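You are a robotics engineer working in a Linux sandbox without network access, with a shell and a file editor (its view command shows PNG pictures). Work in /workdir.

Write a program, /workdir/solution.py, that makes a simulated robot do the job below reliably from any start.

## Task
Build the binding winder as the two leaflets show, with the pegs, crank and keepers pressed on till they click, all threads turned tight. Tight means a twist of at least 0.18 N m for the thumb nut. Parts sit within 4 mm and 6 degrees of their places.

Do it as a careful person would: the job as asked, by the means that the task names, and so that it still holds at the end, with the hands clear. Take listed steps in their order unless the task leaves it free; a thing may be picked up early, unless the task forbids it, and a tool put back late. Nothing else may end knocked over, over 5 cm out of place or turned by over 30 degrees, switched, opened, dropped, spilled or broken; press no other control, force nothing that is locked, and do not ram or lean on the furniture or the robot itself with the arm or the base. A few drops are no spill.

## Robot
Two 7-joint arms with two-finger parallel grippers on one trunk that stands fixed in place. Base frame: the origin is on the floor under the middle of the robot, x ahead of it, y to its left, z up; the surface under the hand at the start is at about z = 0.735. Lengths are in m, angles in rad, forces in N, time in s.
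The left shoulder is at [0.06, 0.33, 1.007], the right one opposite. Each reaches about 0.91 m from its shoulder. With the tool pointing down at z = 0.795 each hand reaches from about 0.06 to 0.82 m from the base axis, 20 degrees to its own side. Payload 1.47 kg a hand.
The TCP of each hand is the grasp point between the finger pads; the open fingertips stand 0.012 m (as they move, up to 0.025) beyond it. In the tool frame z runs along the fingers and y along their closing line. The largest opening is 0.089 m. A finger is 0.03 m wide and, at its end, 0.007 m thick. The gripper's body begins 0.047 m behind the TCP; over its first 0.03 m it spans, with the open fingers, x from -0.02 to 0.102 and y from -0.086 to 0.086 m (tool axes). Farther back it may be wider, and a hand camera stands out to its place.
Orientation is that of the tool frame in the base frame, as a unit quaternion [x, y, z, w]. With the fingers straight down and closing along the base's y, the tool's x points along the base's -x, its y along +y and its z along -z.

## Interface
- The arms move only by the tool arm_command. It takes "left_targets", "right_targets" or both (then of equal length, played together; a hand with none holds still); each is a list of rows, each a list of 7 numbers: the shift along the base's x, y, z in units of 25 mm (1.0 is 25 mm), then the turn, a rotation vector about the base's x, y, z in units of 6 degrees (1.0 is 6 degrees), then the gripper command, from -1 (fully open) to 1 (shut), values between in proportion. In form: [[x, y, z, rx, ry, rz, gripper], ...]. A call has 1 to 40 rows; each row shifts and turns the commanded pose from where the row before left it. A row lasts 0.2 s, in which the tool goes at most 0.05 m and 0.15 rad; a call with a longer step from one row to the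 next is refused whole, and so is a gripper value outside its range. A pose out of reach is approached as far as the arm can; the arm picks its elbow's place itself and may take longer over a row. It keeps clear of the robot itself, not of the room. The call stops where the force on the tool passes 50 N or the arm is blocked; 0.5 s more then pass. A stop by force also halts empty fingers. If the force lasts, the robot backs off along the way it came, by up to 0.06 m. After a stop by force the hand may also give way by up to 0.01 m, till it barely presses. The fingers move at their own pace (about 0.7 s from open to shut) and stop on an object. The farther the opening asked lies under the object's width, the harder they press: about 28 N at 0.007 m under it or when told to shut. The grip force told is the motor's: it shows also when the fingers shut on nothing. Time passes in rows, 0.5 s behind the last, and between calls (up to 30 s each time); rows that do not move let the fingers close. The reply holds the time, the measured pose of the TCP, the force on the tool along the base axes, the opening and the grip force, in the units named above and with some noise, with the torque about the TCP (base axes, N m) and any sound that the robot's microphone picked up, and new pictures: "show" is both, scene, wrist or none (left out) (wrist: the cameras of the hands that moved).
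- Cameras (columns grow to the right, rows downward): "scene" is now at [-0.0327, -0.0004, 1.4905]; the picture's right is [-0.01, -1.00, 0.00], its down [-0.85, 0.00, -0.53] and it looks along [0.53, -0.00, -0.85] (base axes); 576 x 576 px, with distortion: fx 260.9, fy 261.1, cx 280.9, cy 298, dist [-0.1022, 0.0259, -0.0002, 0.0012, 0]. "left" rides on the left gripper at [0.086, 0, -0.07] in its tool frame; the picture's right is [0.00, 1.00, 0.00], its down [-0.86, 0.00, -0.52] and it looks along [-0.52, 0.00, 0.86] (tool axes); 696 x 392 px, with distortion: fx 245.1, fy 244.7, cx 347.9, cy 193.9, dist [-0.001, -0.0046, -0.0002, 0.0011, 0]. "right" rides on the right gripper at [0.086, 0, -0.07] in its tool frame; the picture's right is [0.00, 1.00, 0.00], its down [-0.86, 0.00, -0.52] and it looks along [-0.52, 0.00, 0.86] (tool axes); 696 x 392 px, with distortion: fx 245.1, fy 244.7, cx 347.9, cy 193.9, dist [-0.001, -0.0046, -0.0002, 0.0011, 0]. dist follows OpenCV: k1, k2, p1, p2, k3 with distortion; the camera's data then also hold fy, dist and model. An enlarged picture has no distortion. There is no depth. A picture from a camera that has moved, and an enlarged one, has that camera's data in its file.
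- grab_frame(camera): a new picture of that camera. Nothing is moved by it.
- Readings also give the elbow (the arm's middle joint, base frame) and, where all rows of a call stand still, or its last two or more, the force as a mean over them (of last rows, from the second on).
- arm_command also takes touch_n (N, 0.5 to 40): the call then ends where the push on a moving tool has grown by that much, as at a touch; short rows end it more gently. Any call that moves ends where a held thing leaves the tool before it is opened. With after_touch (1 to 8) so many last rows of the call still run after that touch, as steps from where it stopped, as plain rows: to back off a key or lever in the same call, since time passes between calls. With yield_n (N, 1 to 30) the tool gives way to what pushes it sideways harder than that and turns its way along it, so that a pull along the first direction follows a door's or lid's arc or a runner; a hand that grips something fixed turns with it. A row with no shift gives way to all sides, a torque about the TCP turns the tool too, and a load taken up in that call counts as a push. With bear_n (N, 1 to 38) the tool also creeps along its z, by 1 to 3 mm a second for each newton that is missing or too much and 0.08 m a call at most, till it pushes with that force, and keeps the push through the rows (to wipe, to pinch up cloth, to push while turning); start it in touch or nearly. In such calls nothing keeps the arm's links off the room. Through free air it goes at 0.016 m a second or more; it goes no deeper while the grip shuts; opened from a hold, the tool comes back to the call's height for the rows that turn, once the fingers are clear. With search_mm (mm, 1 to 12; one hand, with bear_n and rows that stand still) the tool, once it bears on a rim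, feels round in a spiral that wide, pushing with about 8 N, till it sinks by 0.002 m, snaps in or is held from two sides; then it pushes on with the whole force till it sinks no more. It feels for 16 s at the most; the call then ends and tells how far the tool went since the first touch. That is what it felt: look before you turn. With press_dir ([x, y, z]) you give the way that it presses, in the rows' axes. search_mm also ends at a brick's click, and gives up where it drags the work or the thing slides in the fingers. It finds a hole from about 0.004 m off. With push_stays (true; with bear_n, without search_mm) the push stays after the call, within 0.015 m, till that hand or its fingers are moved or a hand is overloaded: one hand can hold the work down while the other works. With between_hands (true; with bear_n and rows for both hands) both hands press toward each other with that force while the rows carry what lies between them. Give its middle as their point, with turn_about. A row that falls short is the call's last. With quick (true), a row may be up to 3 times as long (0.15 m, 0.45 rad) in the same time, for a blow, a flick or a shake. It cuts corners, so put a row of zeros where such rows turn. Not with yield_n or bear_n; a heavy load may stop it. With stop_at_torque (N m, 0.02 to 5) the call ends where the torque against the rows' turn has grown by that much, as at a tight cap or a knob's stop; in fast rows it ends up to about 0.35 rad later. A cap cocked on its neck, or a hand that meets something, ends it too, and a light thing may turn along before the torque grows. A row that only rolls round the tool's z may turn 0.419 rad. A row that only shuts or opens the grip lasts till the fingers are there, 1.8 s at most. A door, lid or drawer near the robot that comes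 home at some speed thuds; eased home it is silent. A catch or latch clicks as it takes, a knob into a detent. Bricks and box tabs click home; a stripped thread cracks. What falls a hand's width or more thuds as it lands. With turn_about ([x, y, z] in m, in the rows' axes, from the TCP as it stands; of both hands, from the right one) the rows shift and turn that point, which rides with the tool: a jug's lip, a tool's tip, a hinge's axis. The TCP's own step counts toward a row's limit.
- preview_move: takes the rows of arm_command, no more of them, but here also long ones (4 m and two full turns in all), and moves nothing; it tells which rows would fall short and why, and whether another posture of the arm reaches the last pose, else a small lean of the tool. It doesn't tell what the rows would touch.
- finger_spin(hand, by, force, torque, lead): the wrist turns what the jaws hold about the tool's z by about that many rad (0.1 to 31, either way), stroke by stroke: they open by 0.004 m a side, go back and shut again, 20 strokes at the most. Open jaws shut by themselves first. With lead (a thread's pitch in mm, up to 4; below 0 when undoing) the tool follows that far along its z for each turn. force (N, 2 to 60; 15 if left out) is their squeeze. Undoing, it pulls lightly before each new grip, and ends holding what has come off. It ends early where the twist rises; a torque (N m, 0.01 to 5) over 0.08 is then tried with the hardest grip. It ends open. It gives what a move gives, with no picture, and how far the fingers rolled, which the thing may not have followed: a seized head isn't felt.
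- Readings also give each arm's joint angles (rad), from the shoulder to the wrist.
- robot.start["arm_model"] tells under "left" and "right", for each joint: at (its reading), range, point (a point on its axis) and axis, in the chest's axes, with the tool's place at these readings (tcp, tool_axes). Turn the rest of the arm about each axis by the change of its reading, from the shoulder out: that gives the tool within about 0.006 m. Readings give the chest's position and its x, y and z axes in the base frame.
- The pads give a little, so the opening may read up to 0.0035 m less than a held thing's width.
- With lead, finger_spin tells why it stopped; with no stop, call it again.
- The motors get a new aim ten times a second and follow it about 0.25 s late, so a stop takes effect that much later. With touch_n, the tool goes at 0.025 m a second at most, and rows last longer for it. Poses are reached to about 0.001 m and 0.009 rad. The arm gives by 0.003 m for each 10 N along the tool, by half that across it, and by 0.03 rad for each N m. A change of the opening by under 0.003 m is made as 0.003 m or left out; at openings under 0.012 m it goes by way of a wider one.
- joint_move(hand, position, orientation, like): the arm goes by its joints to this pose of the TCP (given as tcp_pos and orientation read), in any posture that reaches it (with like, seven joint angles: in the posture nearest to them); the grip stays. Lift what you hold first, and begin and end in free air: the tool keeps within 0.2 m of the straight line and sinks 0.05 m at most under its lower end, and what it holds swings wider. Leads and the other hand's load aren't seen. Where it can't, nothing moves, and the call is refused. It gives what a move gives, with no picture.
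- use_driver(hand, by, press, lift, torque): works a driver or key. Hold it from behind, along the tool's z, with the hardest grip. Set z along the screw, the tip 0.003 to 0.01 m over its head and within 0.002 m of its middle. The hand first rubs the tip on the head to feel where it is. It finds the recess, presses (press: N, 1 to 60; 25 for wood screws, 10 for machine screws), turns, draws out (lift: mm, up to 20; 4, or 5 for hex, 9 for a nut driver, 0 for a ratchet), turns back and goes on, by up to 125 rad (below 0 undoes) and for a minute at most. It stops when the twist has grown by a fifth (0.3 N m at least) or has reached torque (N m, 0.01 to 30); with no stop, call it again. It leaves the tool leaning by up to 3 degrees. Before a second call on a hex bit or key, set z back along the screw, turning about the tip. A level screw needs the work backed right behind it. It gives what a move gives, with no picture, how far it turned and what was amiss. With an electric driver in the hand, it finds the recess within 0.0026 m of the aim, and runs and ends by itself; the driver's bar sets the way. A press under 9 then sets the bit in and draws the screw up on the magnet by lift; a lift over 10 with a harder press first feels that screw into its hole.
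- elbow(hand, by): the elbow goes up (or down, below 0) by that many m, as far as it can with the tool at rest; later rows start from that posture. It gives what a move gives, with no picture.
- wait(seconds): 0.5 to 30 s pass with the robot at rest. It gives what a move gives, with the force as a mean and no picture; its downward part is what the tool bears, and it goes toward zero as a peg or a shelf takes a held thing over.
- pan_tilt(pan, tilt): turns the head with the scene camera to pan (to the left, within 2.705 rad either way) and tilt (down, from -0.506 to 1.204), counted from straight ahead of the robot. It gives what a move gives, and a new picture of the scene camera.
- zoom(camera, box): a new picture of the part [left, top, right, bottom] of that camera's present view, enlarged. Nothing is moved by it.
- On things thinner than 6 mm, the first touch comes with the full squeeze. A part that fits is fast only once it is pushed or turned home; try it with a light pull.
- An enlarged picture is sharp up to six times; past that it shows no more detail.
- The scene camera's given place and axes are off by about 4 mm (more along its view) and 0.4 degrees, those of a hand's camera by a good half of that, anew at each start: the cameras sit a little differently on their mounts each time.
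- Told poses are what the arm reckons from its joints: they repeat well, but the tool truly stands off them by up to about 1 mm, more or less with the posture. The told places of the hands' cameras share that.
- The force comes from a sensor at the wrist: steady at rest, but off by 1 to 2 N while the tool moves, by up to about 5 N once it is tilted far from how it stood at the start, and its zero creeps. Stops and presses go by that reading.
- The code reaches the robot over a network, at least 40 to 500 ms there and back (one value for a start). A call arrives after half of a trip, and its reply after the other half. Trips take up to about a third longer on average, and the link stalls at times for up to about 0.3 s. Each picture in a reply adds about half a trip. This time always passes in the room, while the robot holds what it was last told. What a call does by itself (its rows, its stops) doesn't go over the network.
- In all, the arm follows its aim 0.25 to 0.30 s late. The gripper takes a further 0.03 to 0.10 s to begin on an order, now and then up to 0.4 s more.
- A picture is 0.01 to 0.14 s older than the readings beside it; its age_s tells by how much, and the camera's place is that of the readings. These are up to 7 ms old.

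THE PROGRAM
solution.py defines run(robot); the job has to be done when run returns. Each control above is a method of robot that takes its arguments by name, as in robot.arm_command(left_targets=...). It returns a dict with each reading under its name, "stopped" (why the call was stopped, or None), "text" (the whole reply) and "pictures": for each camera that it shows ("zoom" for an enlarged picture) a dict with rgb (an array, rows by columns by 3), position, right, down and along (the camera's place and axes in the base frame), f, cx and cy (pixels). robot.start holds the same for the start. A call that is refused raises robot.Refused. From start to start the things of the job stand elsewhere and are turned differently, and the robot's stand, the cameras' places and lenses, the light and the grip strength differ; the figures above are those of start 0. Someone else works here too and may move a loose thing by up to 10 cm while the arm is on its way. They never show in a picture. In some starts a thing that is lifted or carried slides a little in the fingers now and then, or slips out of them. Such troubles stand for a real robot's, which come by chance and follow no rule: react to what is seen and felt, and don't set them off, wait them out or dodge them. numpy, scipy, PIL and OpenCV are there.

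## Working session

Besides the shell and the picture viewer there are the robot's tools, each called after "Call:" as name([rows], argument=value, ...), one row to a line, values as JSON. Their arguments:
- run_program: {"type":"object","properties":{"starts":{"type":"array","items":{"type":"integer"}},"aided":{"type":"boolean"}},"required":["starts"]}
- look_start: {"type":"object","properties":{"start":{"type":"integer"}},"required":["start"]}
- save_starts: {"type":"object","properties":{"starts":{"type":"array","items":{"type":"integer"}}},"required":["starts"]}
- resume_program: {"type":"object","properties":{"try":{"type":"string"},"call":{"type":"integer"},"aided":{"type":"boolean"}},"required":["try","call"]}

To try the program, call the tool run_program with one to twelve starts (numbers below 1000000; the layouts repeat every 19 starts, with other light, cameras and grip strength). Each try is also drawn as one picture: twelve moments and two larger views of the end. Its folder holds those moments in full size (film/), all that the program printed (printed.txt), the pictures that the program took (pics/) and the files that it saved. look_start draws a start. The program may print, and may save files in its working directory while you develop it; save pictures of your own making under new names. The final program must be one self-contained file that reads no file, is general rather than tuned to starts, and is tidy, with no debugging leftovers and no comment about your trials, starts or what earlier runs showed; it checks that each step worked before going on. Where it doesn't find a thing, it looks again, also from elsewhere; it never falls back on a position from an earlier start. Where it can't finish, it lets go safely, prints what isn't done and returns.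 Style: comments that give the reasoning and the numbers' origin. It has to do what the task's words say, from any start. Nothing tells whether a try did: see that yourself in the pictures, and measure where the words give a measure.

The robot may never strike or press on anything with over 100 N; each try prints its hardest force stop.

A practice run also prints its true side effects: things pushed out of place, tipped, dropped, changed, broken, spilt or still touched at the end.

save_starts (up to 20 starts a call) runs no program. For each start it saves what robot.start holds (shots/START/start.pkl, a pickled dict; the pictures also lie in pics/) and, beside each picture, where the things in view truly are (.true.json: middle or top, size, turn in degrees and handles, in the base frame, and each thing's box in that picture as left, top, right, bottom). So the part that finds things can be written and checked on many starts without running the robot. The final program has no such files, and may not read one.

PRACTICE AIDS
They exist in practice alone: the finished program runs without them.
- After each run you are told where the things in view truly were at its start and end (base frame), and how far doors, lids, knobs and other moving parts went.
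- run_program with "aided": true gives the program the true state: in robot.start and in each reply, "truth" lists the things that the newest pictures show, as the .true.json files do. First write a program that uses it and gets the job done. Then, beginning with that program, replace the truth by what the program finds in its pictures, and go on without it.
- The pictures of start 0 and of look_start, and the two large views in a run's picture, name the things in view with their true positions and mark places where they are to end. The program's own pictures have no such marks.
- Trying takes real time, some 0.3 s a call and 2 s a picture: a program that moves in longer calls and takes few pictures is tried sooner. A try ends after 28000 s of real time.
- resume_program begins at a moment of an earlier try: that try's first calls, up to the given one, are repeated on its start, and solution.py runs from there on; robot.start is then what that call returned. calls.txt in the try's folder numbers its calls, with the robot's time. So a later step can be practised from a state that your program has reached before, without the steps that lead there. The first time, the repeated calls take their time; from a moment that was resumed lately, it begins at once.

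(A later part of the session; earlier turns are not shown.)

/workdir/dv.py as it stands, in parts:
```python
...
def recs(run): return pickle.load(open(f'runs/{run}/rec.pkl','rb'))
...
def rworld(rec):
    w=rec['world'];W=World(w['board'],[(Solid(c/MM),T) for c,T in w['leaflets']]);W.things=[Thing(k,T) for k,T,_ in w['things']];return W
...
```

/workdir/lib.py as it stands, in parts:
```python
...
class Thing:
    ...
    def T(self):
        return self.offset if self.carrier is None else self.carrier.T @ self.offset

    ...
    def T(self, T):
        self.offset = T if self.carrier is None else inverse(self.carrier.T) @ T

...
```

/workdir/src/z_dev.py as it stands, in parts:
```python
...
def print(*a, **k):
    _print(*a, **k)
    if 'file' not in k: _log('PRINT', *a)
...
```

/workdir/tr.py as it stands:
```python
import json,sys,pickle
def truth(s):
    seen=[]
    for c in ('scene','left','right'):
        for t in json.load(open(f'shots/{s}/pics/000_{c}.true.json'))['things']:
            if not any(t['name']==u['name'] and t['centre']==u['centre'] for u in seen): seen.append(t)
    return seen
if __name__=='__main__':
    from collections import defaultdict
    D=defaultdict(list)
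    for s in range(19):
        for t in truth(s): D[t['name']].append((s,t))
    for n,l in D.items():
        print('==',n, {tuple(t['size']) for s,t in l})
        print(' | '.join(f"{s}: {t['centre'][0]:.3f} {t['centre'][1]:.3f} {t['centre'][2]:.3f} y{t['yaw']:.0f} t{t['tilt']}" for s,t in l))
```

```bash
cd /workdir && cat src/b_shapes.py; cat lg.py | head -60; cat dv.py | grep -n "^def "
```

```text
# ---------------------------------------------------------------------------------------------
# Solid models
# ---------------------------------------------------------------------------------------------

class Solid:
    """A convex piece: its corners, its face planes (normals @ x <= offsets inside) and its edges."""

    def __init__(self, corners_mm, colour=None):
        corners = np.asarray(corners_mm, float) * MM
        hull = ConvexHull(corners)
        self.corners, self.colour = corners[hull.vertices], colour
        _, first = np.unique(np.round(hull.equations, 5) + 0.0, axis=0, return_index=True)
        self.normals, self.offsets = hull.equations[first, :3], -hull.equations[first, 3]
        self.centre = (corners.min(0) + corners.max(0)) / 2
        self.radius = np.linalg.norm(corners - self.centre, axis=1).max()
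        face, k = np.nonzero(hull.neighbors > np.arange(len(hull.simplices))[:, None])
        one, two = hull.equations[face, :3], hull.equations[hull.neighbors[face, k], :3]
        ends = corners[hull.simplices[face, (k + 1) % 3]], corners[hull.simplices[face, (k + 2) % 3]]
        self.edges = np.hstack([*ends, one, two])[(one * two).sum(1) < 0.99999]

    def gap(self, points):
        """Distance of points from the piece (a little short near edges), below zero inside."""
        return (points @ self.normals.T - self.offsets).max(-1)

    def hides(self, eye, points, skin):
        """Which points the piece, grown by skin, hides from the eye."""
        rate = (points - eye) @ self.normals.T
        room = self.offsets + skin - self.normals @ eye
        t = room / np.where(np.abs(rate) < 1e-12, 1e-12, rate)
        enter = np.where(rate < -1e-12, t, 0).max(1)
        leave = np.where(rate > -1e-12, t, 1).min(1)
        return enter < np.minimum(leave, 1)


def cuboid(xs, ys, zs, colour=None):
    return Solid(list(itertools.product(xs, ys, zs)), colour)


def rounded(xs, ys, zs, radius, colour=None):
    """A cuboid with rounded edges."""
    cores = itertools.product(*[(low + radius, high - radius) for low, high in (xs, ys, zs)])
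    rays = [unit(d) * radius for d in itertools.product((-1, 0, 1), repeat=3) if any(d)]
    return Solid([core + ray for core in cores for ray in rays], colour)


def circle(x, y, z, radius, sides=32):
    a = np.arange(sides) * 2 * np.pi / sides
    return np.c_[x + radius * np.cos(a), y + radius * np.sin(a), np.full(sides, float(z))]


def lathe(profile, colour=None, sides=32, x=0.0):
    """A turned piece from (radius, height) pairs."""
    return Solid(np.vstack([circle(x, 0, z, r, sides) for r, z in profile]), colour)


def rectangle(x, y, z, half_x, half_y):
    return np.array([[x + a * half_x, y + b * half_y, z] for a, b in ((-1, -1), (1, -1), (1, 1), (-1, 1))], float)


def along_edges(edges, spacing):
    """Evenly spaced points on edges, each with the row of its edge."""
    lengths = np.linalg.norm(edges[:, 3:6] - edges[:, :3], axis=1)
    counts = np.maximum(1, np.round(lengths / spacing)).astype(int)
    index = np.repeat(np.arange(len(edges)), counts)
    share = (np.arange(len(index)) - np.repeat(np.cumsum(counts) - counts, counts) + 0.5) / counts[index]
    rows = edges[index]
    return rows[:, :3] + (rows[:, 3:6] - rows[:, :3]) * share[:, None], rows


class Shape:
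    """Convex pieces, plus the rims of holes as (polygon in mm, normal of the face they lie in)."""

    def __init__(self, solids, rims=(), spacing=1.5 * MM):
        self.solids, self.rims, self.spacing = list(solids), list(rims), spacing
        self.corners = np.vstack([s.corners for s in self.solids])
        self.centre = (self.corners.min(0) + self.corners.max(0)) / 2
        self.radius = np.linalg.norm(self.corners - self.centre, axis=1).max()
        points, rows = [], []
        for solid in self.solids:
            p, r = along_edges(solid.edges, spacing)
            # Where two pieces meet there is no edge to be seen.
            outer = np.ones(len(p), bool)
            for other in self.solids:
                if other is not solid:
                    outer &= other.gap(p) > 0.05 * MM
            points.append(p[outer])
            rows.append(r[outer])
        on_solid = sum(map(len, points))
        for polygon, normal in self.rims:
            start = polygon * MM
            p, r = along_edges(np.hstack([start, np.roll(start, 1, 0), np.tile(normal, (len(start), 2))]), spacing)
            points.append(p)
            rows.append(r)
        self.points, rows = np.vstack(points), np.vstack(rows)
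        self.tangents = rows[:, 3:6] - rows[:, :3]
        self.tangents /= np.linalg.norm(self.tangents, axis=1, keepdims=True)
        self.sides = rows[:, 6:9], rows[:, 9:12]
        # Rims and creases of over 50 degrees show whenever they face the camera, other edges only as outline.
        self.sharp = ((self.sides[0] * self.sides[1]).sum(1) < 0.64) | (np.arange(len(rows)) >= on_solid)
        self.outward = (self.sides[0] + self.sides[1]) / 2 * (np.arange(len(rows)) < on_solid)[:, None]
        self.skin = self.cover_surface(max(2.5 * MM, spacing * 1.5))

    def cover_surface(self, spacing):
        """Points all over the surface, for testing clearances."""
        found = []
        for solid in self.solids:
            low, high = solid.corners.min(0), solid.corners.max(0)
            axes = [np.linspace(a, b, int(np.ceil((b - a) / spacing)) + 1) for a, b in zip(low, high)]
            grid = np.stack(np.meshgrid(*axes, indexing="ij"), -1).reshape(-1, 3)
            gaps = (grid @ solid.normals.T - solid.offsets).astype(np.float32)
            near = np.abs(gaps.max(1)) < 0.55 * spacing
            face = gaps[near].argmax(1)
            onto = grid[near] - solid.normals[face] * gaps[near].max(1)[:, None]
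            found += [onto[solid.gap(onto) < 0.2 * MM], solid.corners]
        return np.vstack(found)

    def moved(self, T):
        """Pieces and rims in another frame, to be joined into a larger shape."""
        return ([Solid(carry(T, s.corners) / MM, s.colour) for s in self.solids],
                [(carry(T, polygon * MM) / MM, T[:3, :3] @ normal) for polygon, normal in self.rims])


def bore(radius, bottom, top):
    return [(circle(0, 0, top, radius), UP), (circle(0, 0, bottom, radius), -UP)]


def prong(side):
    """Half of an upright, 20 x 44 x 92 mm; its rounded edges make it look 0.3 mm smaller all round."""
    outline = [(5.8, 0), (21.7, 0), (21.7, 91.7), (7.9, 91.7), (5.8, 88)]
    return Solid([(x, side * y, z) for x in (-9.7, 9.7) for y, z in outline], "brown")


# Each part has its origin in the middle of its underside and z along the way it is put on.
SHAPES = {
    "board": Shape([cuboid((-380, 380), (-170, 170), (0, 9))], spacing=12 * MM),
    "base": Shape([cuboid((-85, 85), (-75, 75), (0, 22), "wood")],
                  [(rectangle(x, 25, 22, 10.5, 22.5), UP) for x in (-45, 45)]
                  + [(circle(x, -52, 22, 6.4, 16), UP) for x in (-22, 22)], spacing=3 * MM),
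    "block": Shape([cuboid((-110, 110), (-40, 40), (0, 26), "wood")],
                   [(circle(x, 0, 26, r, 16), UP) for x, r in ((-85, 6.5), (0, 5.5), (85, 6.5))], spacing=3 * MM),
    "axle": Shape([lathe([(4, 0), (5, 1), (5, 26)], sides=24), lathe([(12.5, 26), (12.5, 32)], "teal"),
                   lathe([(44.3, 32), (45, 32.7), (45, 36.3), (44.3, 37)], "teal", 64),
                   lathe([(5, 37), (5, 133), (4, 134)], sides=24)], [(circle(0, 0, 134, 4, 24), UP)], spacing=2 * MM),
    "roll": Shape([lathe([(28, 0), (28, 32)], "pink", 48)], bore(8.7, 0, 32) + bore(5.7, 0, 32), spacing=2 * MM),
    "disc": Shape([lathe([(44.3, 0), (45, 0.7), (45, 4.3), (44.3, 5)], "teal", 64),
                   lathe([(12.5, 5), (12.5, 13)], "teal")], bore(5.4, 0, 13), spacing=2 * MM),
    "nut": Shape([lathe([(15.5, 0), (15.5, 12)], "black", 12)], bore(5.7, 0, 12), spacing=1 * MM),
    "crank": Shape([lathe([(11, 0), (11, 17)], "red"), rounded((7, 46), (-7, 7), (0.5, 12.5), 2.5, "red"),
                    lathe([(4, 12), (4, 16)], "wood", 16, 38),
                    lathe([(4, 16), (7, 19.5), (7, 36.5), (5, 38.5)], "wood", 24, 38)],
                   [(circle(0, 0, 0, 5.3), -UP)], spacing=1 * MM),
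    "peg": Shape([lathe([(5, 0), (6, 1), (6, 50.5)], "gold", 24),
                  lathe([(6, 50.5), (8, 55), (8, 59), (3.9, 63)], "gold", 24)], spacing=1 * MM),
    "upright": Shape([prong(-1), prong(1), cuboid((-9.7, 9.7), (-5.8, 5.8), (0, 71), "brown")]),
    "keeper": Shape([rounded((-9.85, 9.85), (-21.85, 21.85), (9, 19.85), 1.5, "black"),
                     cuboid((-9.5, 9.5), (-5.3, 5.3), (0, 10), "black")], spacing=1 * MM),
}
# The board's top and sides look alike, so only its outline counts.
SHAPES["board"].sharp[:] = False


def joined(*pieces):
    """One shape from (shape, pose) pairs."""
    moved = [shape.moved(T) for shape, T in pieces]
    return Shape(sum((m[0] for m in moved), []), sum((m[1] for m in moved), []), spacing=2 * MM)


# Heights of the reel's parts on the axle, in mm.  The nut meets the thread 9 mm above its seat.
SEATS = {"roll": 37, "disc": 69, "nut": 82, "crank": 120}
THREAD_START, AXLE_LENGTH = 91, 134
ROUND_NUT = Shape([lathe([(15.2, 0), (15.2, 12)], "black")])    # on the reel its turn is not known
REEL = [(SHAPES["axle"], np.eye(4))]
for layer in SEATS:
    REEL.append((ROUND_NUT if layer == "nut" else SHAPES[layer], at_mm(0, 0, SEATS[layer])))
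    SHAPES["axle+" + layer] = joined(*REEL)
SHAPES["reel"] = SHAPES.pop("axle+crank")

# Points along the middle of the crank's arm, in the crank and in the reel.
CRANK_ARM = {kind: np.linspace((14, 0, z + 6.5), (43, 0, z + 6.5), 12) * MM for kind, z in (("crank", 0), ("reel", SEATS["crank"]))}

# Turns that leave a part looking the same; parts in ROUND may also be turned about z at will.
HALF_TURN = spin(np.pi)
TWINS = {"upright": [HALF_TURN], "keeper": [HALF_TURN], "block": [HALF_TURN],
         "roll": [pose(rot(EX * np.pi), (0, 0, 32 * MM))], "nut": [pose(rot(EX * np.pi), (0, 0, 12 * MM))]}
ROUND = ("axle", "roll", "disc", "nut", "peg", "axle+roll", "axle+disc", "axle+nut")


def resting_side(shape, middle_mm, up):
    """Which way is up for a part that lies on the face of its hull that is under its middle."""
    planes = ConvexHull(shape.corners).equations
    rate = -planes[:, :3] @ unit(up)
    depth = -(planes[:, :3] @ np.array(middle_mm) * MM + planes[:, 3]) / np.maximum(rate, 1e-9)
    return -planes[depth.argmin(), :3]


# The ways each part can lie, as the direction in the part that then points up; the usual one first.
RESTS = {kind: [resting_side(SHAPES[kind], middle, up) for up in ups] for kind, middle, ups in (
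    ("base", (0, 0, 11), [UP]), ("block", (0, 0, 13), [UP]),
    ("axle", (0, 0, 50), [UP, EX, EX + UP]), ("roll", (0, 0, 16), [UP, EX]), ("disc", (0, 0, 3), [UP, -UP]),
    ("nut", (0, 0, 6), [UP, heading(15 * DEG)]), ("peg", (0, 0, 33), [EX, UP]),
    ("crank", (15, 0, 11), [EY, -EY, UP, -UP]), ("upright", (0, 0, 44), [UP, EX, EY]),
    ("keeper", (0, 0, 13), [UP, -UP, EX, EY + UP, EY]),
    ("reel", (0, 0, 55), [heading(a * 45 * DEG) for a in (4, 3, 5, 2, 6, 1, 7)]))}
import sys,re
# lg.py RUN [from to] [-a] : compact log; without -a plain moves are left out
a=[x for x in sys.argv[1:] if x[0]!='-'];full='-a' in sys.argv;lo,hi=(int(a[1]),int(a[2])) if len(a)>2 else (0,99999);stock='-s' in sys.argv
for l in open(f'runs/{a[0]}/log.txt'):
    m=re.match(r'\s*(\d+)\s+([\d.]+) (.*)',l)
    if not m:
        if lo==0 and '-e' in sys.argv: print(l.rstrip()[:200])
        continue
    n,t,r=int(m[1]),m[2],m[3]
    if not lo<=n<=hi: continue
    if r.startswith('   .'):
        if not full and not re.search('heard|stopped|bear_n|search|since',r): continue
    elif r.startswith('      ') and not stock: continue
    r=r.replace("the force on the tool changed by as much as was asked; the commanded pose now lies on the row's line, as far along as the tool got",'TOUCH').replace('; the commanded pose is now the measured one','')
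    r=re.sub(r'\((left|right) hand\)','',r);r=re.sub(r"[{}']|measure_|truth ",'',r);r=re.sub(r'\s+',' ',r).replace('[ ','[').replace(' ]',']')
    r=re.sub(r' Tz -?0\.0\d? ',' ',r) if 'roll' not in r and '-t' not in sys.argv else r
    if '-v' not in sys.argv: r=re.sub(r' turn \[[^\]]*\]| \d+s(?= |$)','',r)
    print(n,r.strip()[:230])
6:def view_of(camera,p): return View(camera,p['rgb'],camera_pose(p),p['f'],(p['cx'],p['cy']))
7:def shots(run): return pickle.load(open(f'runs/{run}/shots.pkl','rb'))
8:def overlay(view,items,size=420,pad=1.15,gain=1.0,crop=True):
20:def label(im,t): cv2.putText(im,str(t),(3,14),0,0.5,(255,255,0),1,cv2.LINE_AA);return im
21:def sheet(ims,cols,out='v/a.png'):
25:def tool_of(read,h): return pose(Rotation.from_quat(read[h+'_orientation']).as_matrix(),read[h+'_tcp_pos'])
27:def wview(x,C=np.eye(4)):
30:def mosaic(r,s): return stitch([view_of('scene',x['pic']) for x in shots(f'{r}_start{s}') if x['tag']=='tile'])
31:def rect(v,O,ex,ey,w,h,res):
34:def world_of(l):
38:def describe(r):
41:def recs(run): return pickle.load(open(f'runs/{run}/rec.pkl','rb'))
42:def rviews(run,rec):
48:def rworld(rec):
50:def rshow(run,ks,size=300,gain=1.3,pad=1.3):
59:def ck(run,k):
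```

```bash
cd /workdir && cat src/l_job.py; python lg.py 024_start71 | tail -60 | cut -c1-200
```

```text
# ---------------------------------------------------------------------------------------------
# The thumb nut.  The axle turns freely in the block, so one hand brakes it while the other screws.
# ---------------------------------------------------------------------------------------------

STROKE = 300 * DEG              # as much as the last joint gives, in whole flats of the twelve-sided nut
SINK = 1.25 * MM                # what the nut goes down in a stroke; the thread's pitch is 1.5 mm
NUT_OPENING = 44 * MM
NUT_GRIP = 87 * MM              # the fingertips' height on the axle; from there the pads cover all of the nut's way
TIGHT = 0.28                    # N m: the 0.18 asked for, and half as much again for the sensor and for friction
# The space that the screwing hand sweeps with fingers, knuckles and camera, from its TCP upward.
SWEPT = Shape([lathe(profile, sides=16) for profile in (
    [(33, -25), (38, 16)], [(42, 14), (56, 30), (74, 50), (74, 66)], [(98, 64), (112, 86), (60, 180)])], spacing=6 * MM)


class Screwing:
    """Two hands at the reel: the worker holds the nut from above, the brake hovers 4 mm over the lower disc."""

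    def __init__(self, worker, braking):
        self.worker, self.brake, self.braking = worker, worker.other, braking
        self.middle, self.zero = worker.T[:3, 3], self.brake.reading("force")
        self.spare_steps = 2

    def twist(self):
        return float(self.worker.reading("torque")[2])

    def brake_on(self, force):
        for _ in range(20):
            felt = self.brake.push(-UP, self.braking[:3, 3], self.zero, force + 1)
            if (self.braking - self.brake.T)[2, 3] > 10.5 * MM:
                # The fingertips have gone down past the rim: the push on the disc makes the block creep away.
                self.brake_off()
                if not self.spare_steps:
                    break
                self.spare_steps -= 1
                self.braking = shifted(self.braking, 4 * MM * unit(self.braking[:3, 2] * (1, 1, 0)))
                self.brake.move(self.braking, 2 * MM, rest=1, touch_n=5)
            elif felt > force - 1:
                return
        raise Setback("the braking fingers do not find the disc")

    def brake_off(self):
        self.brake.let_up(self.braking, self.zero)

    def new_grip(self):
        """The brake is lifted first, or it would tip the axle.  The barely open fingers keep the nut in their middle."""
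        self.brake_off()
        worker = self.worker
        back = (JOINT_SIGN[worker.name][6] * worker.q[6] + 2.7) // (30 * DEG) * 30 * DEG
        worker.command([worker.row(opening=38 * MM)] * 2 + [worker.row(self.middle - worker.T[:3, 3])]
                       + worker.roll_rows(-back - 1e-3) + [worker.row(), worker.row(opening=0)])
        if not 0.027 < worker.width < 0.033:
            raise Setback("the fingers have lost the nut")

    def stroke(self):
        """Turn the nut on; True if it met resistance.  It runs at 0.025 N m, and a brake of 6 N holds about 0.15."""
        worker, slack = self.worker, self.twist()
        self.brake_on(6)
        stopped = worker.command([worker.row(-UP * SINK)] + worker.roll_rows(STROKE) + [worker.row()],
                                 stop_at_torque=0.1)["stopped"]
        return bool(stopped) or self.twist() - slack > 0.08

    def tighten(self):
        """Turn in small steps until the twist is enough.  The axle slips under the brake at 0.023 N m for each newton."""
        worker, slack = self.worker, self.twist()
        for force in (15, 22):
            self.brake_on(force)
            for _ in range(7):
                worker.command(worker.roll_rows(0.1) + [worker.row()] * 2)
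                if self.twist() - slack > TIGHT:
                    return True
            if self.twist() - slack < 0.1:
                break
        return False

    def run(self):
        # From the thread's start to the seat it is a little over seven strokes.
        for _ in range(14):
            resisted = self.stroke()
            self.new_grip()
            if resisted:
                if self.tighten():
                    return self.brake_off()
                self.new_grip()
        raise Setback("the nut does not come tight")


class Builder(Handler):

    def nut_stances(self, axle, nut):
        """Which hand screws and which brakes, with the tool pose and the first posture of each."""
        foot, plans = axle.seat.T[:3, 3], []
        # The brake is the edge of the shut fingertips, laid on the lower disc's rim between the roll and the upper disc.
        brakes = []
        for way, slope, flip in itertools.product(np.arange(24) * 15 * DEG, (27, 30), (1, -1)):
            along = heading(way) * np.cos(slope * DEG) - UP * np.sin(slope * DEG)
            across = heading(way) * np.sin(slope * DEG) + UP * np.cos(slope * DEG)
            edge = foot + (37 + 4) * MM * UP - 38 * MM * heading(way)
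            brakes.append((slope / 60, tool_pose(edge + 6.8 * MM * across - fingertip(0) * along, across * flip, along)))
        grip = foot + UP * (NUT_GRIP + fingertip(30 * MM))
        rolls = [(0, tool_down(grip, yaw * DEG)) for yaw in range(0, 360, 30)]
        for worker in self.hands.values():
            screw = self.room(worker, axle, nut, parked=True).stance(worker.name, rolls, NUT_OPENING, 0.07)
            if not screw:
                continue
            q = np.r_[screw[2][:6], -2.7 * JOINT_SIGN[worker.name][6]]
            low = follow(worker.name, q, shifted(tool_at(worker.name, q), -0.08 * UP))
            if low is None:
                continue
            swept = [(SWEPT, pose(p=grip - 2 * MM * UP))]
            room = Room(self.world, [], (worker.name, low, NUT_OPENING), swept, 0.5, self.shunned)
            brake = room.stance(worker.other.name, brakes, 0, 0.06)
            if brake:
                plans.append((screw[0] + brake[0], worker, q, brake[1], brake[2]))
        if not plans:
            raise Setback("the hands cannot both get at the reel")
        return min(plans, key=lambda plan: plan[0])[1:]

    def grip_nut(self, worker, q, axle, nut):
        """Grip the nut from above and set the axle upright with it."""
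        self.go_to(worker, q)
        worker.command([worker.row(opening=NUT_OPENING)] * 2)
        self.measure_stand(self.views_of(worker, nut), nut, (THREAD_START - SEATS["nut"]) * MM)
        foot = axle.seat.T[:3, 3]
        upright = tool_down(foot + UP * (NUT_GRIP + fingertip(30 * MM)), yaw_of(worker.T) + np.pi)
        leaning = turned(upright, swing(UP, nut.middle - foot), foot)
        worker.settle(shifted(leaning, -0.035 * leaning[:3, 2]))
        worker.move(leaning, 4 * MM, touch_n=6)
        worker.set_opening(0)
        if not 0.027 < worker.width < 0.033 or norm((worker.T - leaning)[:3, 3]) > 4 * MM:
            raise Setback("the fingers did not close on the nut")
        worker.move(upright, 2 * MM, rest=1)
        axle.T = nearest_twin(axle.kind, axle.seat.T, axle.T)

    def screw_nut(self, axle, nut):
        worker, q, braking, brake_q = self.nut_stances(axle, nut)
        brake, planned = worker.other, axle.seat.T[:3, 3]
        self.grip_nut(worker, q, axle, nut)
        braking = shifted(braking, axle.seat.T[:3, 3] - planned)
        brake.set_opening(0)
        self.last_stance = brake.name, tool_at(brake.name, brake_q)
        brake.travel(brake_q, self.room(brake))
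        brake.settle(shifted(braking, -0.025 * braking[:3, 2]))
        brake.move(braking, 3 * MM, rest=2, touch_n=5)
        if norm((brake.T - braking)[:3, 3]) > 3 * MM:
            raise Setback("the braking fingers met something")
        Screwing(worker, braking).run()
        worker.command([worker.row(opening=NUT_OPENING)] * 2)
        worker.go(shifted(worker.T, 0.08 * UP))
        brake.go(shifted(brake.T, -0.06 * braking[:3, 2]))
        nut.offset = nearest_twin("nut", nut.seat.offset, nut.offset)
        self.measure_stand(self.views_of(worker, nut), nut, 3 * MM)
        if (nut.middle - carry(nut.seat.T, nut.shape.centre))[2] > 4 * MM:
            raise Setback("the nut has stuck above its seat")

    # -----------------------------------------------------------------------------------------
    # The job
    # -----------------------------------------------------------------------------------------

    def persist(self, step, *arguments):
        for _ in range(4):
            try:
                return step(*arguments)
            except Setback as setback:
                reason = setback
                self.recover(setback)
        raise GiveUp(reason)

    def click_home(self, seat):
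        """Put a part on its seat and press it until it clicks.  One that has come off meanwhile is put on anew."""
        clicks = self.rig.clicks
        for _ in range(5):
            thing = self.bring(seat)
            try:
                if self.rig.clicks > clicks or self.press(thing):
                    return thing
            except Setback as setback:
                self.recover(setback)
        raise GiveUp(f"the {seat.kind} does not click")

    @property
    def axle(self):
        return next(thing for thing in self.world.things if thing.kind.startswith("axle"))

    def axle_seat(self, kind, height, drop):
        return Seat(kind, self.axle, at_mm(0, 0, height), AXLE_LENGTH - height, drop)

    def base_seat(self, kind, offset, travel, drop=0):
        return Seat(kind, self.world.all("base")[0], offset, travel, drop)

    def merge(self, thing):
        """From here on the thing is a part of the reel."""
        axle, kind = self.axle, "reel" if thing.kind == "crank" else "axle+" + thing.kind
        axle.T = axle.T @ spin(yaw_of(thing.offset))
        self.stock = [other for other in self.stock if other not in (axle.kind, thing.kind)] + [kind]
        axle.kind = kind
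        self.world.things.remove(thing)

    def stand_axle(self):
        self.bring(Seat("axle", self.world.all("block")[0], at_mm(0, 0, 4), 22))

    def slide_on(self, kind, drop):
        self.merge(self.bring(self.axle_seat(kind, SEATS[kind], drop)))

    def start_nut(self):
        nut = self.bring(self.axle_seat("nut", THREAD_START, 3))
        nut.seat = self.axle_seat("nut", SEATS["nut"], 0)

    def tighten_nut(self):
        nut = self.world.all("nut")[0]
        self.persist(self.screw_nut, self.axle, nut)
        self.merge(nut)

    def fit_crank(self):
        self.merge(self.click_home(self.axle_seat("crank", SEATS["crank"], 6)))

    # Holes and mortises are 16 mm deep in the 22 mm base.
    def fit_peg(self, x):
        self.click_home(self.base_seat("peg", at_mm(x, -52, 6), 16, 6))

    def fit_upright(self, x):
        self.bring(self.base_seat("upright", at_mm(x, 25, 6), 16, 3))

    def lay_reel(self):
        """The reel lies on the floors of the forks, its hubs between them and its crank hanging down on the right."""
        self.bring(self.base_seat("reel", pose(np.c_[-UP, EY, EX], np.array([-60, 25, 82]) * MM), 32))

    def fit_keeper(self, number):
        self.click_home(Seat("keeper", self.world.all("upright")[number], at_mm(0, 0, 83), 9, 2))

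    def put_down(self):
        """Lay down what a hand still holds, and take both hands away."""
        for hand in self.hands.values():
            for action in [self.set_down] * 2 * bool(hand.load) + [self.park] * 2:
                try:
                    if hand.load or action == self.park:
                        action(hand)
                except Setback:
                    with contextlib.suppress(Setback):
                        self.back_off()


# The steps in the leaflets' order.
JOB = [("find the parts", Builder.set_up),
       ("stand the axle in the rest block", Builder.stand_axle),
       ("slide the roll on", Builder.slide_on, "roll", 12),
       ("slide the disc on", Builder.slide_on, "disc", 6),
       ("put the thumb nut on", Builder.start_nut),
       ("turn the thumb nut tight", Builder.tighten_nut),
       ("press the crank on", Builder.fit_crank),
       ("press the left peg in", Builder.fit_peg, -22),
       ("press the right peg in", Builder.fit_peg, 22),
       ("set the left upright in", Builder.fit_upright, -45),
       ("set the right upright in", Builder.fit_upright, 45),
       ("lay the reel into the forks", Builder.lay_reel),
       ("press the first keeper on", Builder.fit_keeper, 0),
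       ("press the second keeper on", Builder.fit_keeper, 1)]


def run(robot):
    builder = Builder(robot)
    for number, (_, step, *arguments) in enumerate(JOB):
        try:
            builder.shunned = []
            step(builder, *arguments)
        except Exception as reason:
            print(f"Stopped: {reason}. Not done: {', '.join(name for name, *_ in JOB[number:])}.")
            break
    else:
        print("The binding winder is built.")
    builder.put_down()
821 M115 refind base True share 0.75 moved [0.8 -0. 0.8] | off [-0.1 0.3 0.4] tilt 0.2/0 yaw -90.3/-91.0
821 M116 refind block True share 0.90 moved [-0. -0. 0.]
821 INSERT reel
831 M117 load reel share 0.62 moved [-0.1 -0. 0.1] | off [-0.7 0.5 -0.8] tilt 90.5/90 yaw 48.9/0.0
831 M118 flat base share 0.71 moved [-1. 0. -0.9] | off [-1. 0.3 -0.4] tilt 0.2/0 yaw -90.4/-91.0
837 . a r 21 touch_n: 4 [455.2 159.7 888.] F [0.4, 0.3, -0.4] w 39.5 stopped in row 12 : TOUCH
838 . a r 11 touch_n: 7 [455.2 159.6 887.6] F [-0.2, 0.4, 0.2] w 39.5 stopped in row 3 : TOUCH
839 PRINT Trying again: the reel stuck 21 mm short of its place
841 TAKE_STOCK
849 M119 refind base True share 0.75 moved [1. -0. 0.9] | off [-0.1 0.3 0.4] tilt 0.2/0 yaw -90.3/-91.0
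849 M120 refind block True share 0.90 moved [0. -0. 0.]
849 SET_DOWN
853 M121 load reel share 0.60 moved [0.1 -0.1 0.1] | off [0.2 0.8 -0.5] tilt 89.5/89 yaw -46.4/89.0
856 . a r 12 touch_n: 3 [372.5 -95.9 831.] F [0.2, -0.2, -0.2] w 39.5 stopped in row 12 : TOUCH
859 PLAN M122 reel r w42 tilt1 az-0 c0.0 short0 open58 care1 -> r w42 tilt0 az68 c0.7 short0 open58 care1 seat real 3744
859 TAKE reel
863 M123 refind reel True share 0.60 moved [-0.2 0.3 0.1] | off [-0.5 0.8 0.6] tilt 89.8/89 yaw -42.5/89.0
870 INSERT reel
881 M124 load reel share 0.61 moved [-0.8 -0.2 0.4] | off [-0. 0.4 -0.3] tilt 90.0/90 yaw -9.8/0.0
881 M125 flat base share 0.90 moved [-0.8 0.6 -0.9] | off [-0.8 0.9 -0.5] tilt 0.1/0 yaw -90.4/-91.0
886 . a r 21 touch_n: 4 [479.9 158.9 896.1] F [0.7, 0.3, 0.0] w 39.5 stopped in row 12 : TOUCH
887 . a r 11 touch_n: 7 [479.9 159. 896.1] F [0.4, 0.1, 0.4] w 39.5 stopped in row 3 : TOUCH
888 PRINT Trying again: the reel stuck 21 mm short of its place
890 TAKE_STOCK
898 M126 refind base True share 0.75 moved [0.8 -0.6 0.9] | off [-0. 0.3 0.4] tilt 0.2/0 yaw -90.3/-91.0
898 M127 refind block True share 0.90 moved [-0. -0. -0.]
898 INSERT reel
908 M128 load reel share 0.60 moved [0. 0. -0.] | off [0.1 0.7 0.7] tilt 90.3/90 yaw 88.0/0.0
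908 M129 flat base share 0.88 moved [-0.4 0.8 -0.8] | off [-0.5 1.1 -0.4] tilt 0.2/0 yaw -90.5/-91.0
914 . a r 21 touch_n: 4 [480.3 158.3 895.9] F [0.6, -0.3, -0.4] w 39.5 stopped in row 12 : TOUCH
915 . a r 11 touch_n: 7 [480.4 158.6 895.8] F [0.2, -0.7, 0.2] w 39.5 stopped in row 3 : TOUCH
916 PRINT Trying again: the reel stuck 20 mm short of its place
918 TAKE_STOCK
926 M130 refind base True share 0.75 moved [0.4 -0.8 0.8] | off [-0. 0.3 0.4] tilt 0.2/0 yaw -90.3/-91.0
926 M131 refind block True share 0.90 moved [0. 0. -0.]
926 INSERT reel
936 M132 load reel share 0.60 moved [0. 0. 0.1] | off [-0.4 0.9 -0.5] tilt 90.2/90 yaw 46.3/-1.0
936 M133 flat base share 0.87 moved [-0.6 0.6 -0.8] | off [-0.6 0.9 -0.4] tilt 0.2/0 yaw -90.4/-91.0
940 . a r 21 touch_n: 4 [480.3 158.8 896.2] F [0.2, -0.5, -0.8] w 39.5 stopped in row 12 : TOUCH
941 . a r 11 touch_n: 7 [479.9 158.2 895.9] F [0.5, 0.0, 0.5] w 39.5 stopped in row 3 : TOUCH
942 PRINT Trying again: the reel stuck 20 mm short of its place
944 TAKE_STOCK
952 M134 refind base True share 0.75 moved [0.6 -0.6 0.8] | off [-0. 0.3 0.4] tilt 0.2/0 yaw -90.3/-91.0
952 M135 refind block True share 0.90 moved [-0. 0. 0.]
952 SET_DOWN
955 M136 load reel share 0.64 moved [0.1 -0. 0.] | off [-0.9 1.2 -0.2] tilt 89.3/89 yaw 54.5/134.0
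958 . a r 12 touch_n: 3 [389.3 -77.9 839.2] F [0.4, -0.9, 0.0] w 39.5 stopped in row 12 : TOUCH
961 PLAN M137 reel l w42 tilt1 az45 c0.3 short0 open58 care1 -> l w42 tilt0 az69 c2.2 short0 open58 care1 seat real 4366
961 TAKE reel
966 M138 refind reel True share 0.53 moved [1.7 -1.8 -0.1] | off [1.5 -0.5 0.4] tilt 89.9/89 yaw 125.6/134.0
972 INSERT reel
983 M139 load reel share 0.61 moved [0.1 0.4 -0.3] | off [-0.9 0. -0.1] tilt 89.6/90 yaw -65.2/-1.0
983 M140 flat base share 0.83 moved [0.1 -0.7 -0.3] | off [0.1 -0.4 0.1] tilt 0.1/0 yaw -90.7/-91.0
989 . a l 21 touch_n: 4 [498.8 156.4 891.7] F [-0.3, -0.3, -0.8] w 40.0 stopped in row 12 : TOUCH
990 . a l 11 touch_n: 7 [498.5 155.5 891.] F [-0.1, -0.3, -0.4] w 40.0 stopped in row 3 : TOUCH
991 Traceback (most recent call last):
991 PRINT Stopped: the reel could not be put in its place. Not done: lay the reel into the forks, press the first keeper on, press the second keeper on.
991 SET_DOWN
995 M141 load reel share 0.61 moved [0.1 -0.2 0.] | off [-0.2 -0.4 0.1] tilt 89.9/90 yaw -62.4/90.0
1002 END real 4550
```

```bash
cd /workdir && python lg.py 024_start71 560 700 | cut -c1-200 | head -70; ls runs/024_start71 runs/024_start71/film; cat rv.py
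```

```text
561 SET_DOWN
566 M80 load reel share 0.75 moved [0.7 0.1 -0.3] | off [-1. 1. 0.8] tilt 89.1/89 yaw -3.5/89.0
569 . a r 12 touch_n: 3 [416.2 -50.9 796.3] F [0.0, -0.8, -2.7] w 30.4 stopped in row 12 : TOUCH
572 PLAN M81 reel l w42 tilt1 az-0 c0.1 short0 open58 care1 -> l w42 tilt0 az-43 c0.2 short0 open58 care1 seat real 2070
572 TAKE reel
576 M82 refind reel True share 0.55 moved [1.6 -1.3 0.2] | off [0.4 0. 0.7] tilt 89.7/89 yaw 32.4/89.0
585 INSERT reel
598 M83 load reel share 0.64 moved [-0.5 0.2 0.4] | off [-0.3 0.6 -0.4] tilt 89.8/90 yaw -140.7/0.0
598 M84 flat base share 0.63 moved [0.6 -0.2 0.2] | off [0.4 -0.4 0.1] tilt 0.1/0 yaw -90.6/-91.0
602 . a l 21 touch_n: 4 [498.2 156.7 892.2] F [0.6, -0.1, -0.2] w 40.0 stopped in row 12 : TOUCH
603 . a l 11 touch_n: 7 [498.7 156.4 892.] F [-0.3, 0.0, 0.3] w 40.0 stopped in row 3 : TOUCH
604 PRINT Trying again: the reel stuck 20 mm short of its place
606 TAKE_STOCK
613 M85 refind base True share 0.75 moved [-0.5 0.6 0.3] | off [-0.1 0.2 0.4] tilt 0.2/0 yaw -90.3/-91.0
613 M86 refind block True share 0.90 moved [1.3 -0.7 0.4]
613 INSERT reel
622 M87 load reel share 0.64 moved [0. -0.1 -0.] | off [0.1 0.1 0.2] tilt 90.7/91 yaw 72.6/0.0
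622 M88 flat base share 0.82 moved [0.6 -0.4 -0.4] | off [0.4 -0.2 -0.] tilt 0.3/0 yaw -90.6/-91.0
625 . a l 21 touch_n: 4 [498.9 157.2 892.2] F [-0.1, 0.2, -0.2] w 39.5 stopped in row 12 : TOUCH
626 . a l 11 touch_n: 7 [499.2 157.3 892.2] F [-0.5, -0.3, 0.2] w 40.0 stopped in row 3 : TOUCH
627 PRINT Trying again: the reel stuck 21 mm short of its place
629 TAKE_STOCK
636 M89 refind base True share 0.75 moved [-0.5 0.4 0.4] | off [-0.1 0.2 0.4] tilt 0.2/0 yaw -90.3/-91.0
636 M90 refind block True share 0.90 moved [-0. -0. 0.]
636 SET_DOWN
639 M91 load reel share 0.62 moved [-0.1 -0. 0.1] | off [-0.4 -0.8 -0.] tilt 89.5/89 yaw 0.8/90.0
642 . a l 12 touch_n: 3 [533. 356.4 834.9] F [0.1, -0.1, -0.7] w 39.5 stopped in row 12 : TOUCH
645 PLAN M92 reel l w42 tilt1 az0 c0.0 short0 open58 care1 -> l w42 tilt0 az71 c0.2 short0 open58 care1 seat real 2495
645 TAKE reel
649 M93 refind reel True share 0.51 moved [0.7 0.8 0.2] | off [0.4 0.2 0.6] tilt 89.7/89 yaw -48.0/90.0
656 INSERT reel
667 M94 load reel share 0.60 moved [-0.5 -0.3 0.3] | off [1.5 -0.5 -0.3] tilt 90.1/90 yaw 18.4/0.0
667 M95 flat base share 0.86 moved [0.7 -0.5 -0.5] | off [0.6 -0.3 -0.1] tilt 0.1/0 yaw -90.5/-91.0
672 . a l 21 touch_n: 4 [499.3 156.8 891.9] F [0.1, 0.5, -0.1] w 40.0 stopped in row 11 : TOUCH
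673 . a l 11 touch_n: 7 [499. 157.2 891.9] F [0.3, -0.4, 0.2] w 40.0 stopped in row 3 : TOUCH
674 PRINT Trying again: the reel stuck 21 mm short of its place
676 TAKE_STOCK
684 M96 refind base True share 0.75 moved [-0.7 0.5 0.5] | off [-0.1 0.2 0.4] tilt 0.2/0 yaw -90.3/-91.0
684 M97 refind block True share 0.90 moved [-0. 0. 0.]
684 INSERT reel
695 M98 load reel share 0.61 moved [-0. 0. 0.1] | off [0.7 -0. -0.2] tilt 90.3/90 yaw 69.5/0.0
695 M99 flat base share 0.85 moved [0.5 0. -0.5] | off [0.4 0.2 -0.1] tilt 0.2/0 yaw -90.7/-91.0
runs/024_start71:
calls.txt
ck0.pkl
ck1.pkl
ck10.pkl
ck11.pkl
ck2.pkl
ck3.pkl
ck4.pkl
ck5.pkl
ck6.pkl
ck7.pkl
ck8.pkl
ck9.pkl
film
film.png
log.txt
pics
printed.txt
rec.pkl
solution.py

runs/024_start71/film:
00_0s.png
01_44s.png
02_124s.png
03_197s.png
04_303s.png
05_427s.png
06_670s.png
07_919s.png
08_1136s.png
09_1338s.png
10_1647s.png
11_1860s.png
from dv import *
run=sys.argv[1];R=recs(run);ims=[]
for a in sys.argv[2:]:
    k,*ix=map(int,a.split(':'));r=R[k];W=rworld(r);oth=() if r['name']=='measure_load' else W.pieces(W.things[r['index']])
    for i,v in enumerate(rviews(run,r)):
        if not ix or i in ix: ims.append(label(overlay(v,[(SHAPES[r['kind']],r['after'],oth)],696,crop=False,gain=1.2),f'M{k}:{i}'))
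sheet(ims,2)
```

```bash
cd /workdir && python rv.py 024_start71 84 && python - <<'E'
from dv import *
R=recs('024_start71');r=R[84];print(r.keys())
W=rworld(r)
for t in W.things: print(t.kind, np.round(t.T[:3,3]*1000,1), t.carrier.kind if hasattr(t.carrier,'kind') else t.carrier)
print(r.get('truth'))
E
```

```text
dict_keys(['name', 'n', 'kind', 'before', 'offset', 'world', 'index', 'views', 'truth', 'after', 'ok'])
base [466.8 149.7 743.9] None
block [556.4 -86.2 743.8] None
reel [487.  252.6 912.3] None
peg [414.6 128.4 752.6] None
keeper [345.1 246.5 744. ] None
upright [491.  103.9 750.1] None
keeper [445.8 416.5 744. ] None
peg [415.  172.2 753.7] None
upright [492.1 194.4 749.7] None
[{'name': 'winder base', 'centre': [0.467, 0.15, 0.755], 'size': [0.17, 0.15, 0.022], 'yaw': -91.0, 'tilt': 0, 'foot_top_z': [0.744, 0.766]}, {'name': 'forked upright', 'centre': [0.492, 0.105, 0.796], 'size': [0.02, 0.044, 0.092], 'yaw': 89.0, 'tilt': 0, 'foot_top_z': [0.75, 0.842]}, {'name': 'forked upright', 'centre': [0.493, 0.195, 0.796], 'size': [0.02, 0.044, 0.092], 'yaw': -91.0, 'tilt': 180, 'foot_top_z': [0.75, 0.842]}, {'name': 'reel axle', 'centre': [0.487, 0.185, 0.913], 'size': [0.09, 0.09, 0.134], 'yaw': 0.0, 'tilt': 90, 'foot_top_z': [0.849, 0.976]}, {'name': 'binding roll', 'centre': [0.487, 0.199, 0.912], 'size': [0.056, 0.056, 0.032], 'yaw': 177.0, 'tilt': 90, 'foot_top_z': [0.881, 0.943]}, {'name': 'reel disc', 'centre': [0.488, 0.177, 0.913], 'size': [0.09, 0.09, 0.013], 'yaw': 180.0, 'tilt': 90, 'foot_top_z': [0.866, 0.96]}, {'name': 'fork keeper', 'centre': [0.345, 0.246, 0.754], 'size': [0.02, 0.044, 0.02], 'yaw': 66.0, 'tilt': 0, 'foot_top_z': [0.744, 0.764]}, {'name': 'guide peg', 'centre': [0.415, 0.172, 0.782], 'size': [0.016, 0.016, 0.063], 'yaw': 57.0,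 'tilt': 1, 'foot_top_z': [0.75, 0.814]}, {'name': 'fork keeper', 'centre': [0.446, 0.416, 0.754], 'size': [0.02, 0.044, 0.02], 'yaw': 77.0, 'tilt': 0, 'foot_top_z': [0.744, 0.764]}, {'name': 'guide peg', 'centre': [0.415, 0.128, 0.782], 'size': [0.016, 0.016, 0.063], 'yaw': -150.0, 'tilt': 1, 'foot_top_z': [0.751, 0.814]}, {'name': 'thumb nut', 'centre': [0.487, 0.164, 0.913], 'size': [0.031, 0.031, 0.012], 'yaw': 0.0, 'tilt': 90, 'foot_top_z': [0.895, 0.93]}, {'name': 'red crank', 'centre': [0.487, 0.113, 0.895], 'size': [0.057, 0.022, 0.038], 'yaw': -154.0, 'tilt': 90, 'foot_top_z': [0.867, 0.924]}, {'name': 'winder project board', 'centre': [0.48, 0.15, 0.739], 'size': [0.76, 0.34, 0.009], 'yaw': -90.0, 'tilt': 0, 'foot_top_z': [0.735, 0.744]}, {'name': 'spindle rest block', 'centre': [0.557, -0.087, 0.757], 'size': [0.22, 0.08, 0.026], 'yaw': -90.0, 'tilt': 0, 'foot_top_z': [0.744, 0.77]}, {'name': 'leaflet', 'centre': [0.832, 0.219, 0.868], 'size': [0.42, 0.193, 0.265], 'yaw': -99.0, 'tilt': 0, 'foot_top_z': [0.735, 1.0]}]
```

View /workdir/v/a.png

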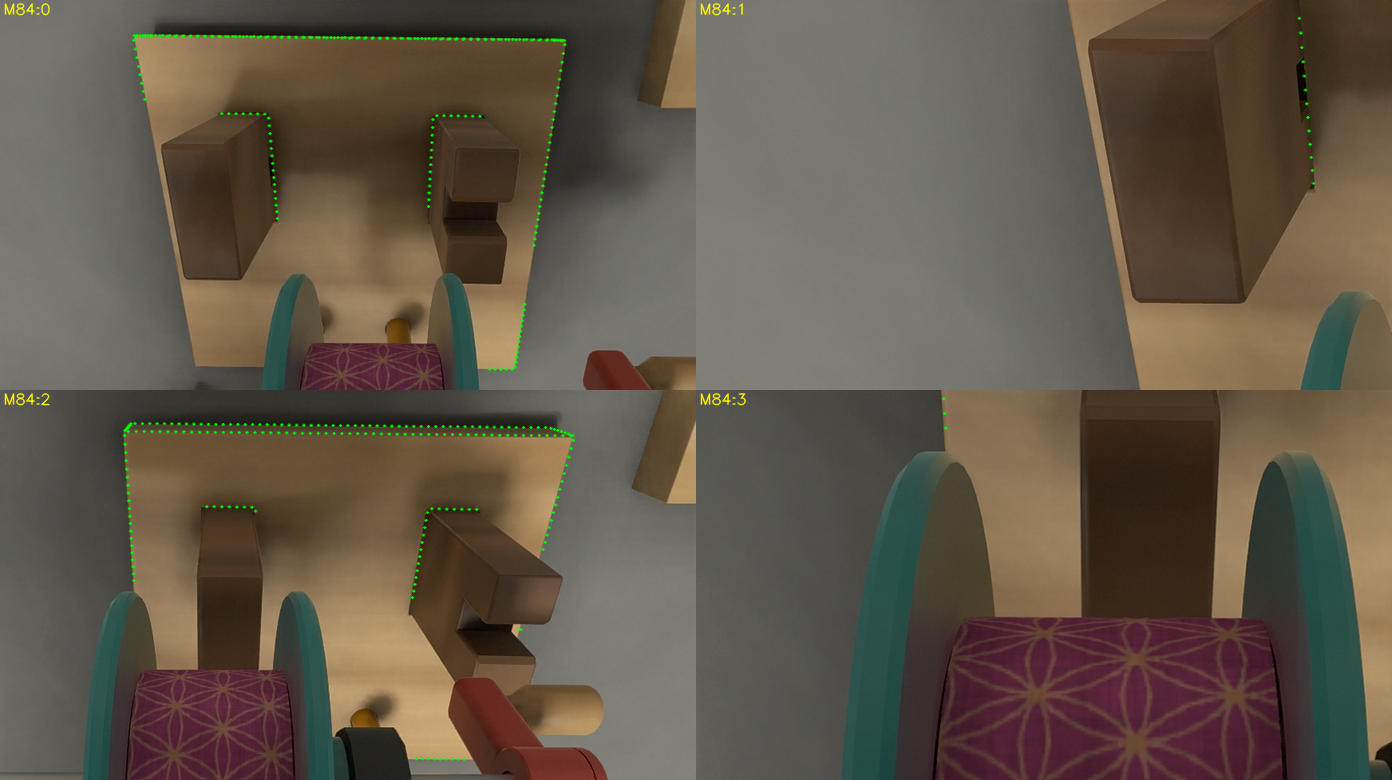

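```bash
cd /workdir && python lg.py 024_start71 0 560 -s | grep -n -i "upright" | cut -c1-220
```

```text
20:37 upright [702.8 483.3 756.7] | off [-0.2 1.3 -0.3] tilt 90.0/90 yaw 88.1/88.0
24:37 upright [699.1 301.5 745.7] | off [-0.9 0.5 0.7] tilt 89.3/90 yaw 28.8/-39.0
132:453 STEP 9 set the left upright in real 1627
133:453 PLAN M64 upright l w44 tilt14 az-13 c0.4 short0 open60 care1 -> l w44 tilt75 az-90 c0.9 short0 open60 care1 seat real 1630
134:453 TAKE upright
135:457 M65 refind upright True share 0.57 moved [1. -0. -0.5] | off [0. 0.5 0.2] tilt 89.6/90 yaw -11.0/-39.0
136:466 INSERT upright
137:477 M66 load upright share 0.51 moved [-0.3 0.1 -0.3] | off [0.5 0.4 0.1] tilt 0.2/180 yaw 89.6/-90.0
140:487 M68 standing upright True share 0.57 moved [-0.1 0.5 0.6] seat off [0. -0.1 -0.2] | off [0.3 0.6 0.] tilt 0.8/180 yaw 89.3/-91.0
141:487 STEP 10 set the right upright in real 1720
142:487 PLAN M69 upright l w20 tilt0 az62 c1.1 short0 open36 care1 -> l w20 tilt90 az-45 c2.3 short0 open36 care1 stopover real 1722
143:487 TAKE upright
144:491 M70 refind upright True share 0.78 moved [-0.8 -0.5 0.3] | off [-1. 0.9 0.1] tilt 88.6/90 yaw 87.6/88.0
146:506 M71 load upright share 0.71 moved [-0.1 -0.2 -0.4] | off [0.8 0.6 -1.] tilt 0.8/1 yaw -134.9/45.0
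148:512 PLAN M72 upright l w20 tilt0 az109 c0.1 short0 open36 care1 -> l w20 tilt0 az-24 c0.1 short0 open36 care1 seat real 1804
149:512 TAKE upright
153:520 M73 refind upright True share 0.61 moved [-2.1 0.2 0.2] | off [-1.5 0.6 0.] tilt 1.0/0 yaw -135.1/45.0
154:529 INSERT upright
155:538 M74 load upright share 0.71 moved [0.4 -0.3 0.] | off [-1.1 -0.5 0.2] tilt 1.5/1 yaw -90.4/89.0
158:548 M76 standing upright True share 0.62 moved [0. -0.2 -0.2] seat off [0.6 -0.4 0.1] | off [-0.9 -0.6 -0.] tilt 0.6/0 yaw -91.5/89.0
```

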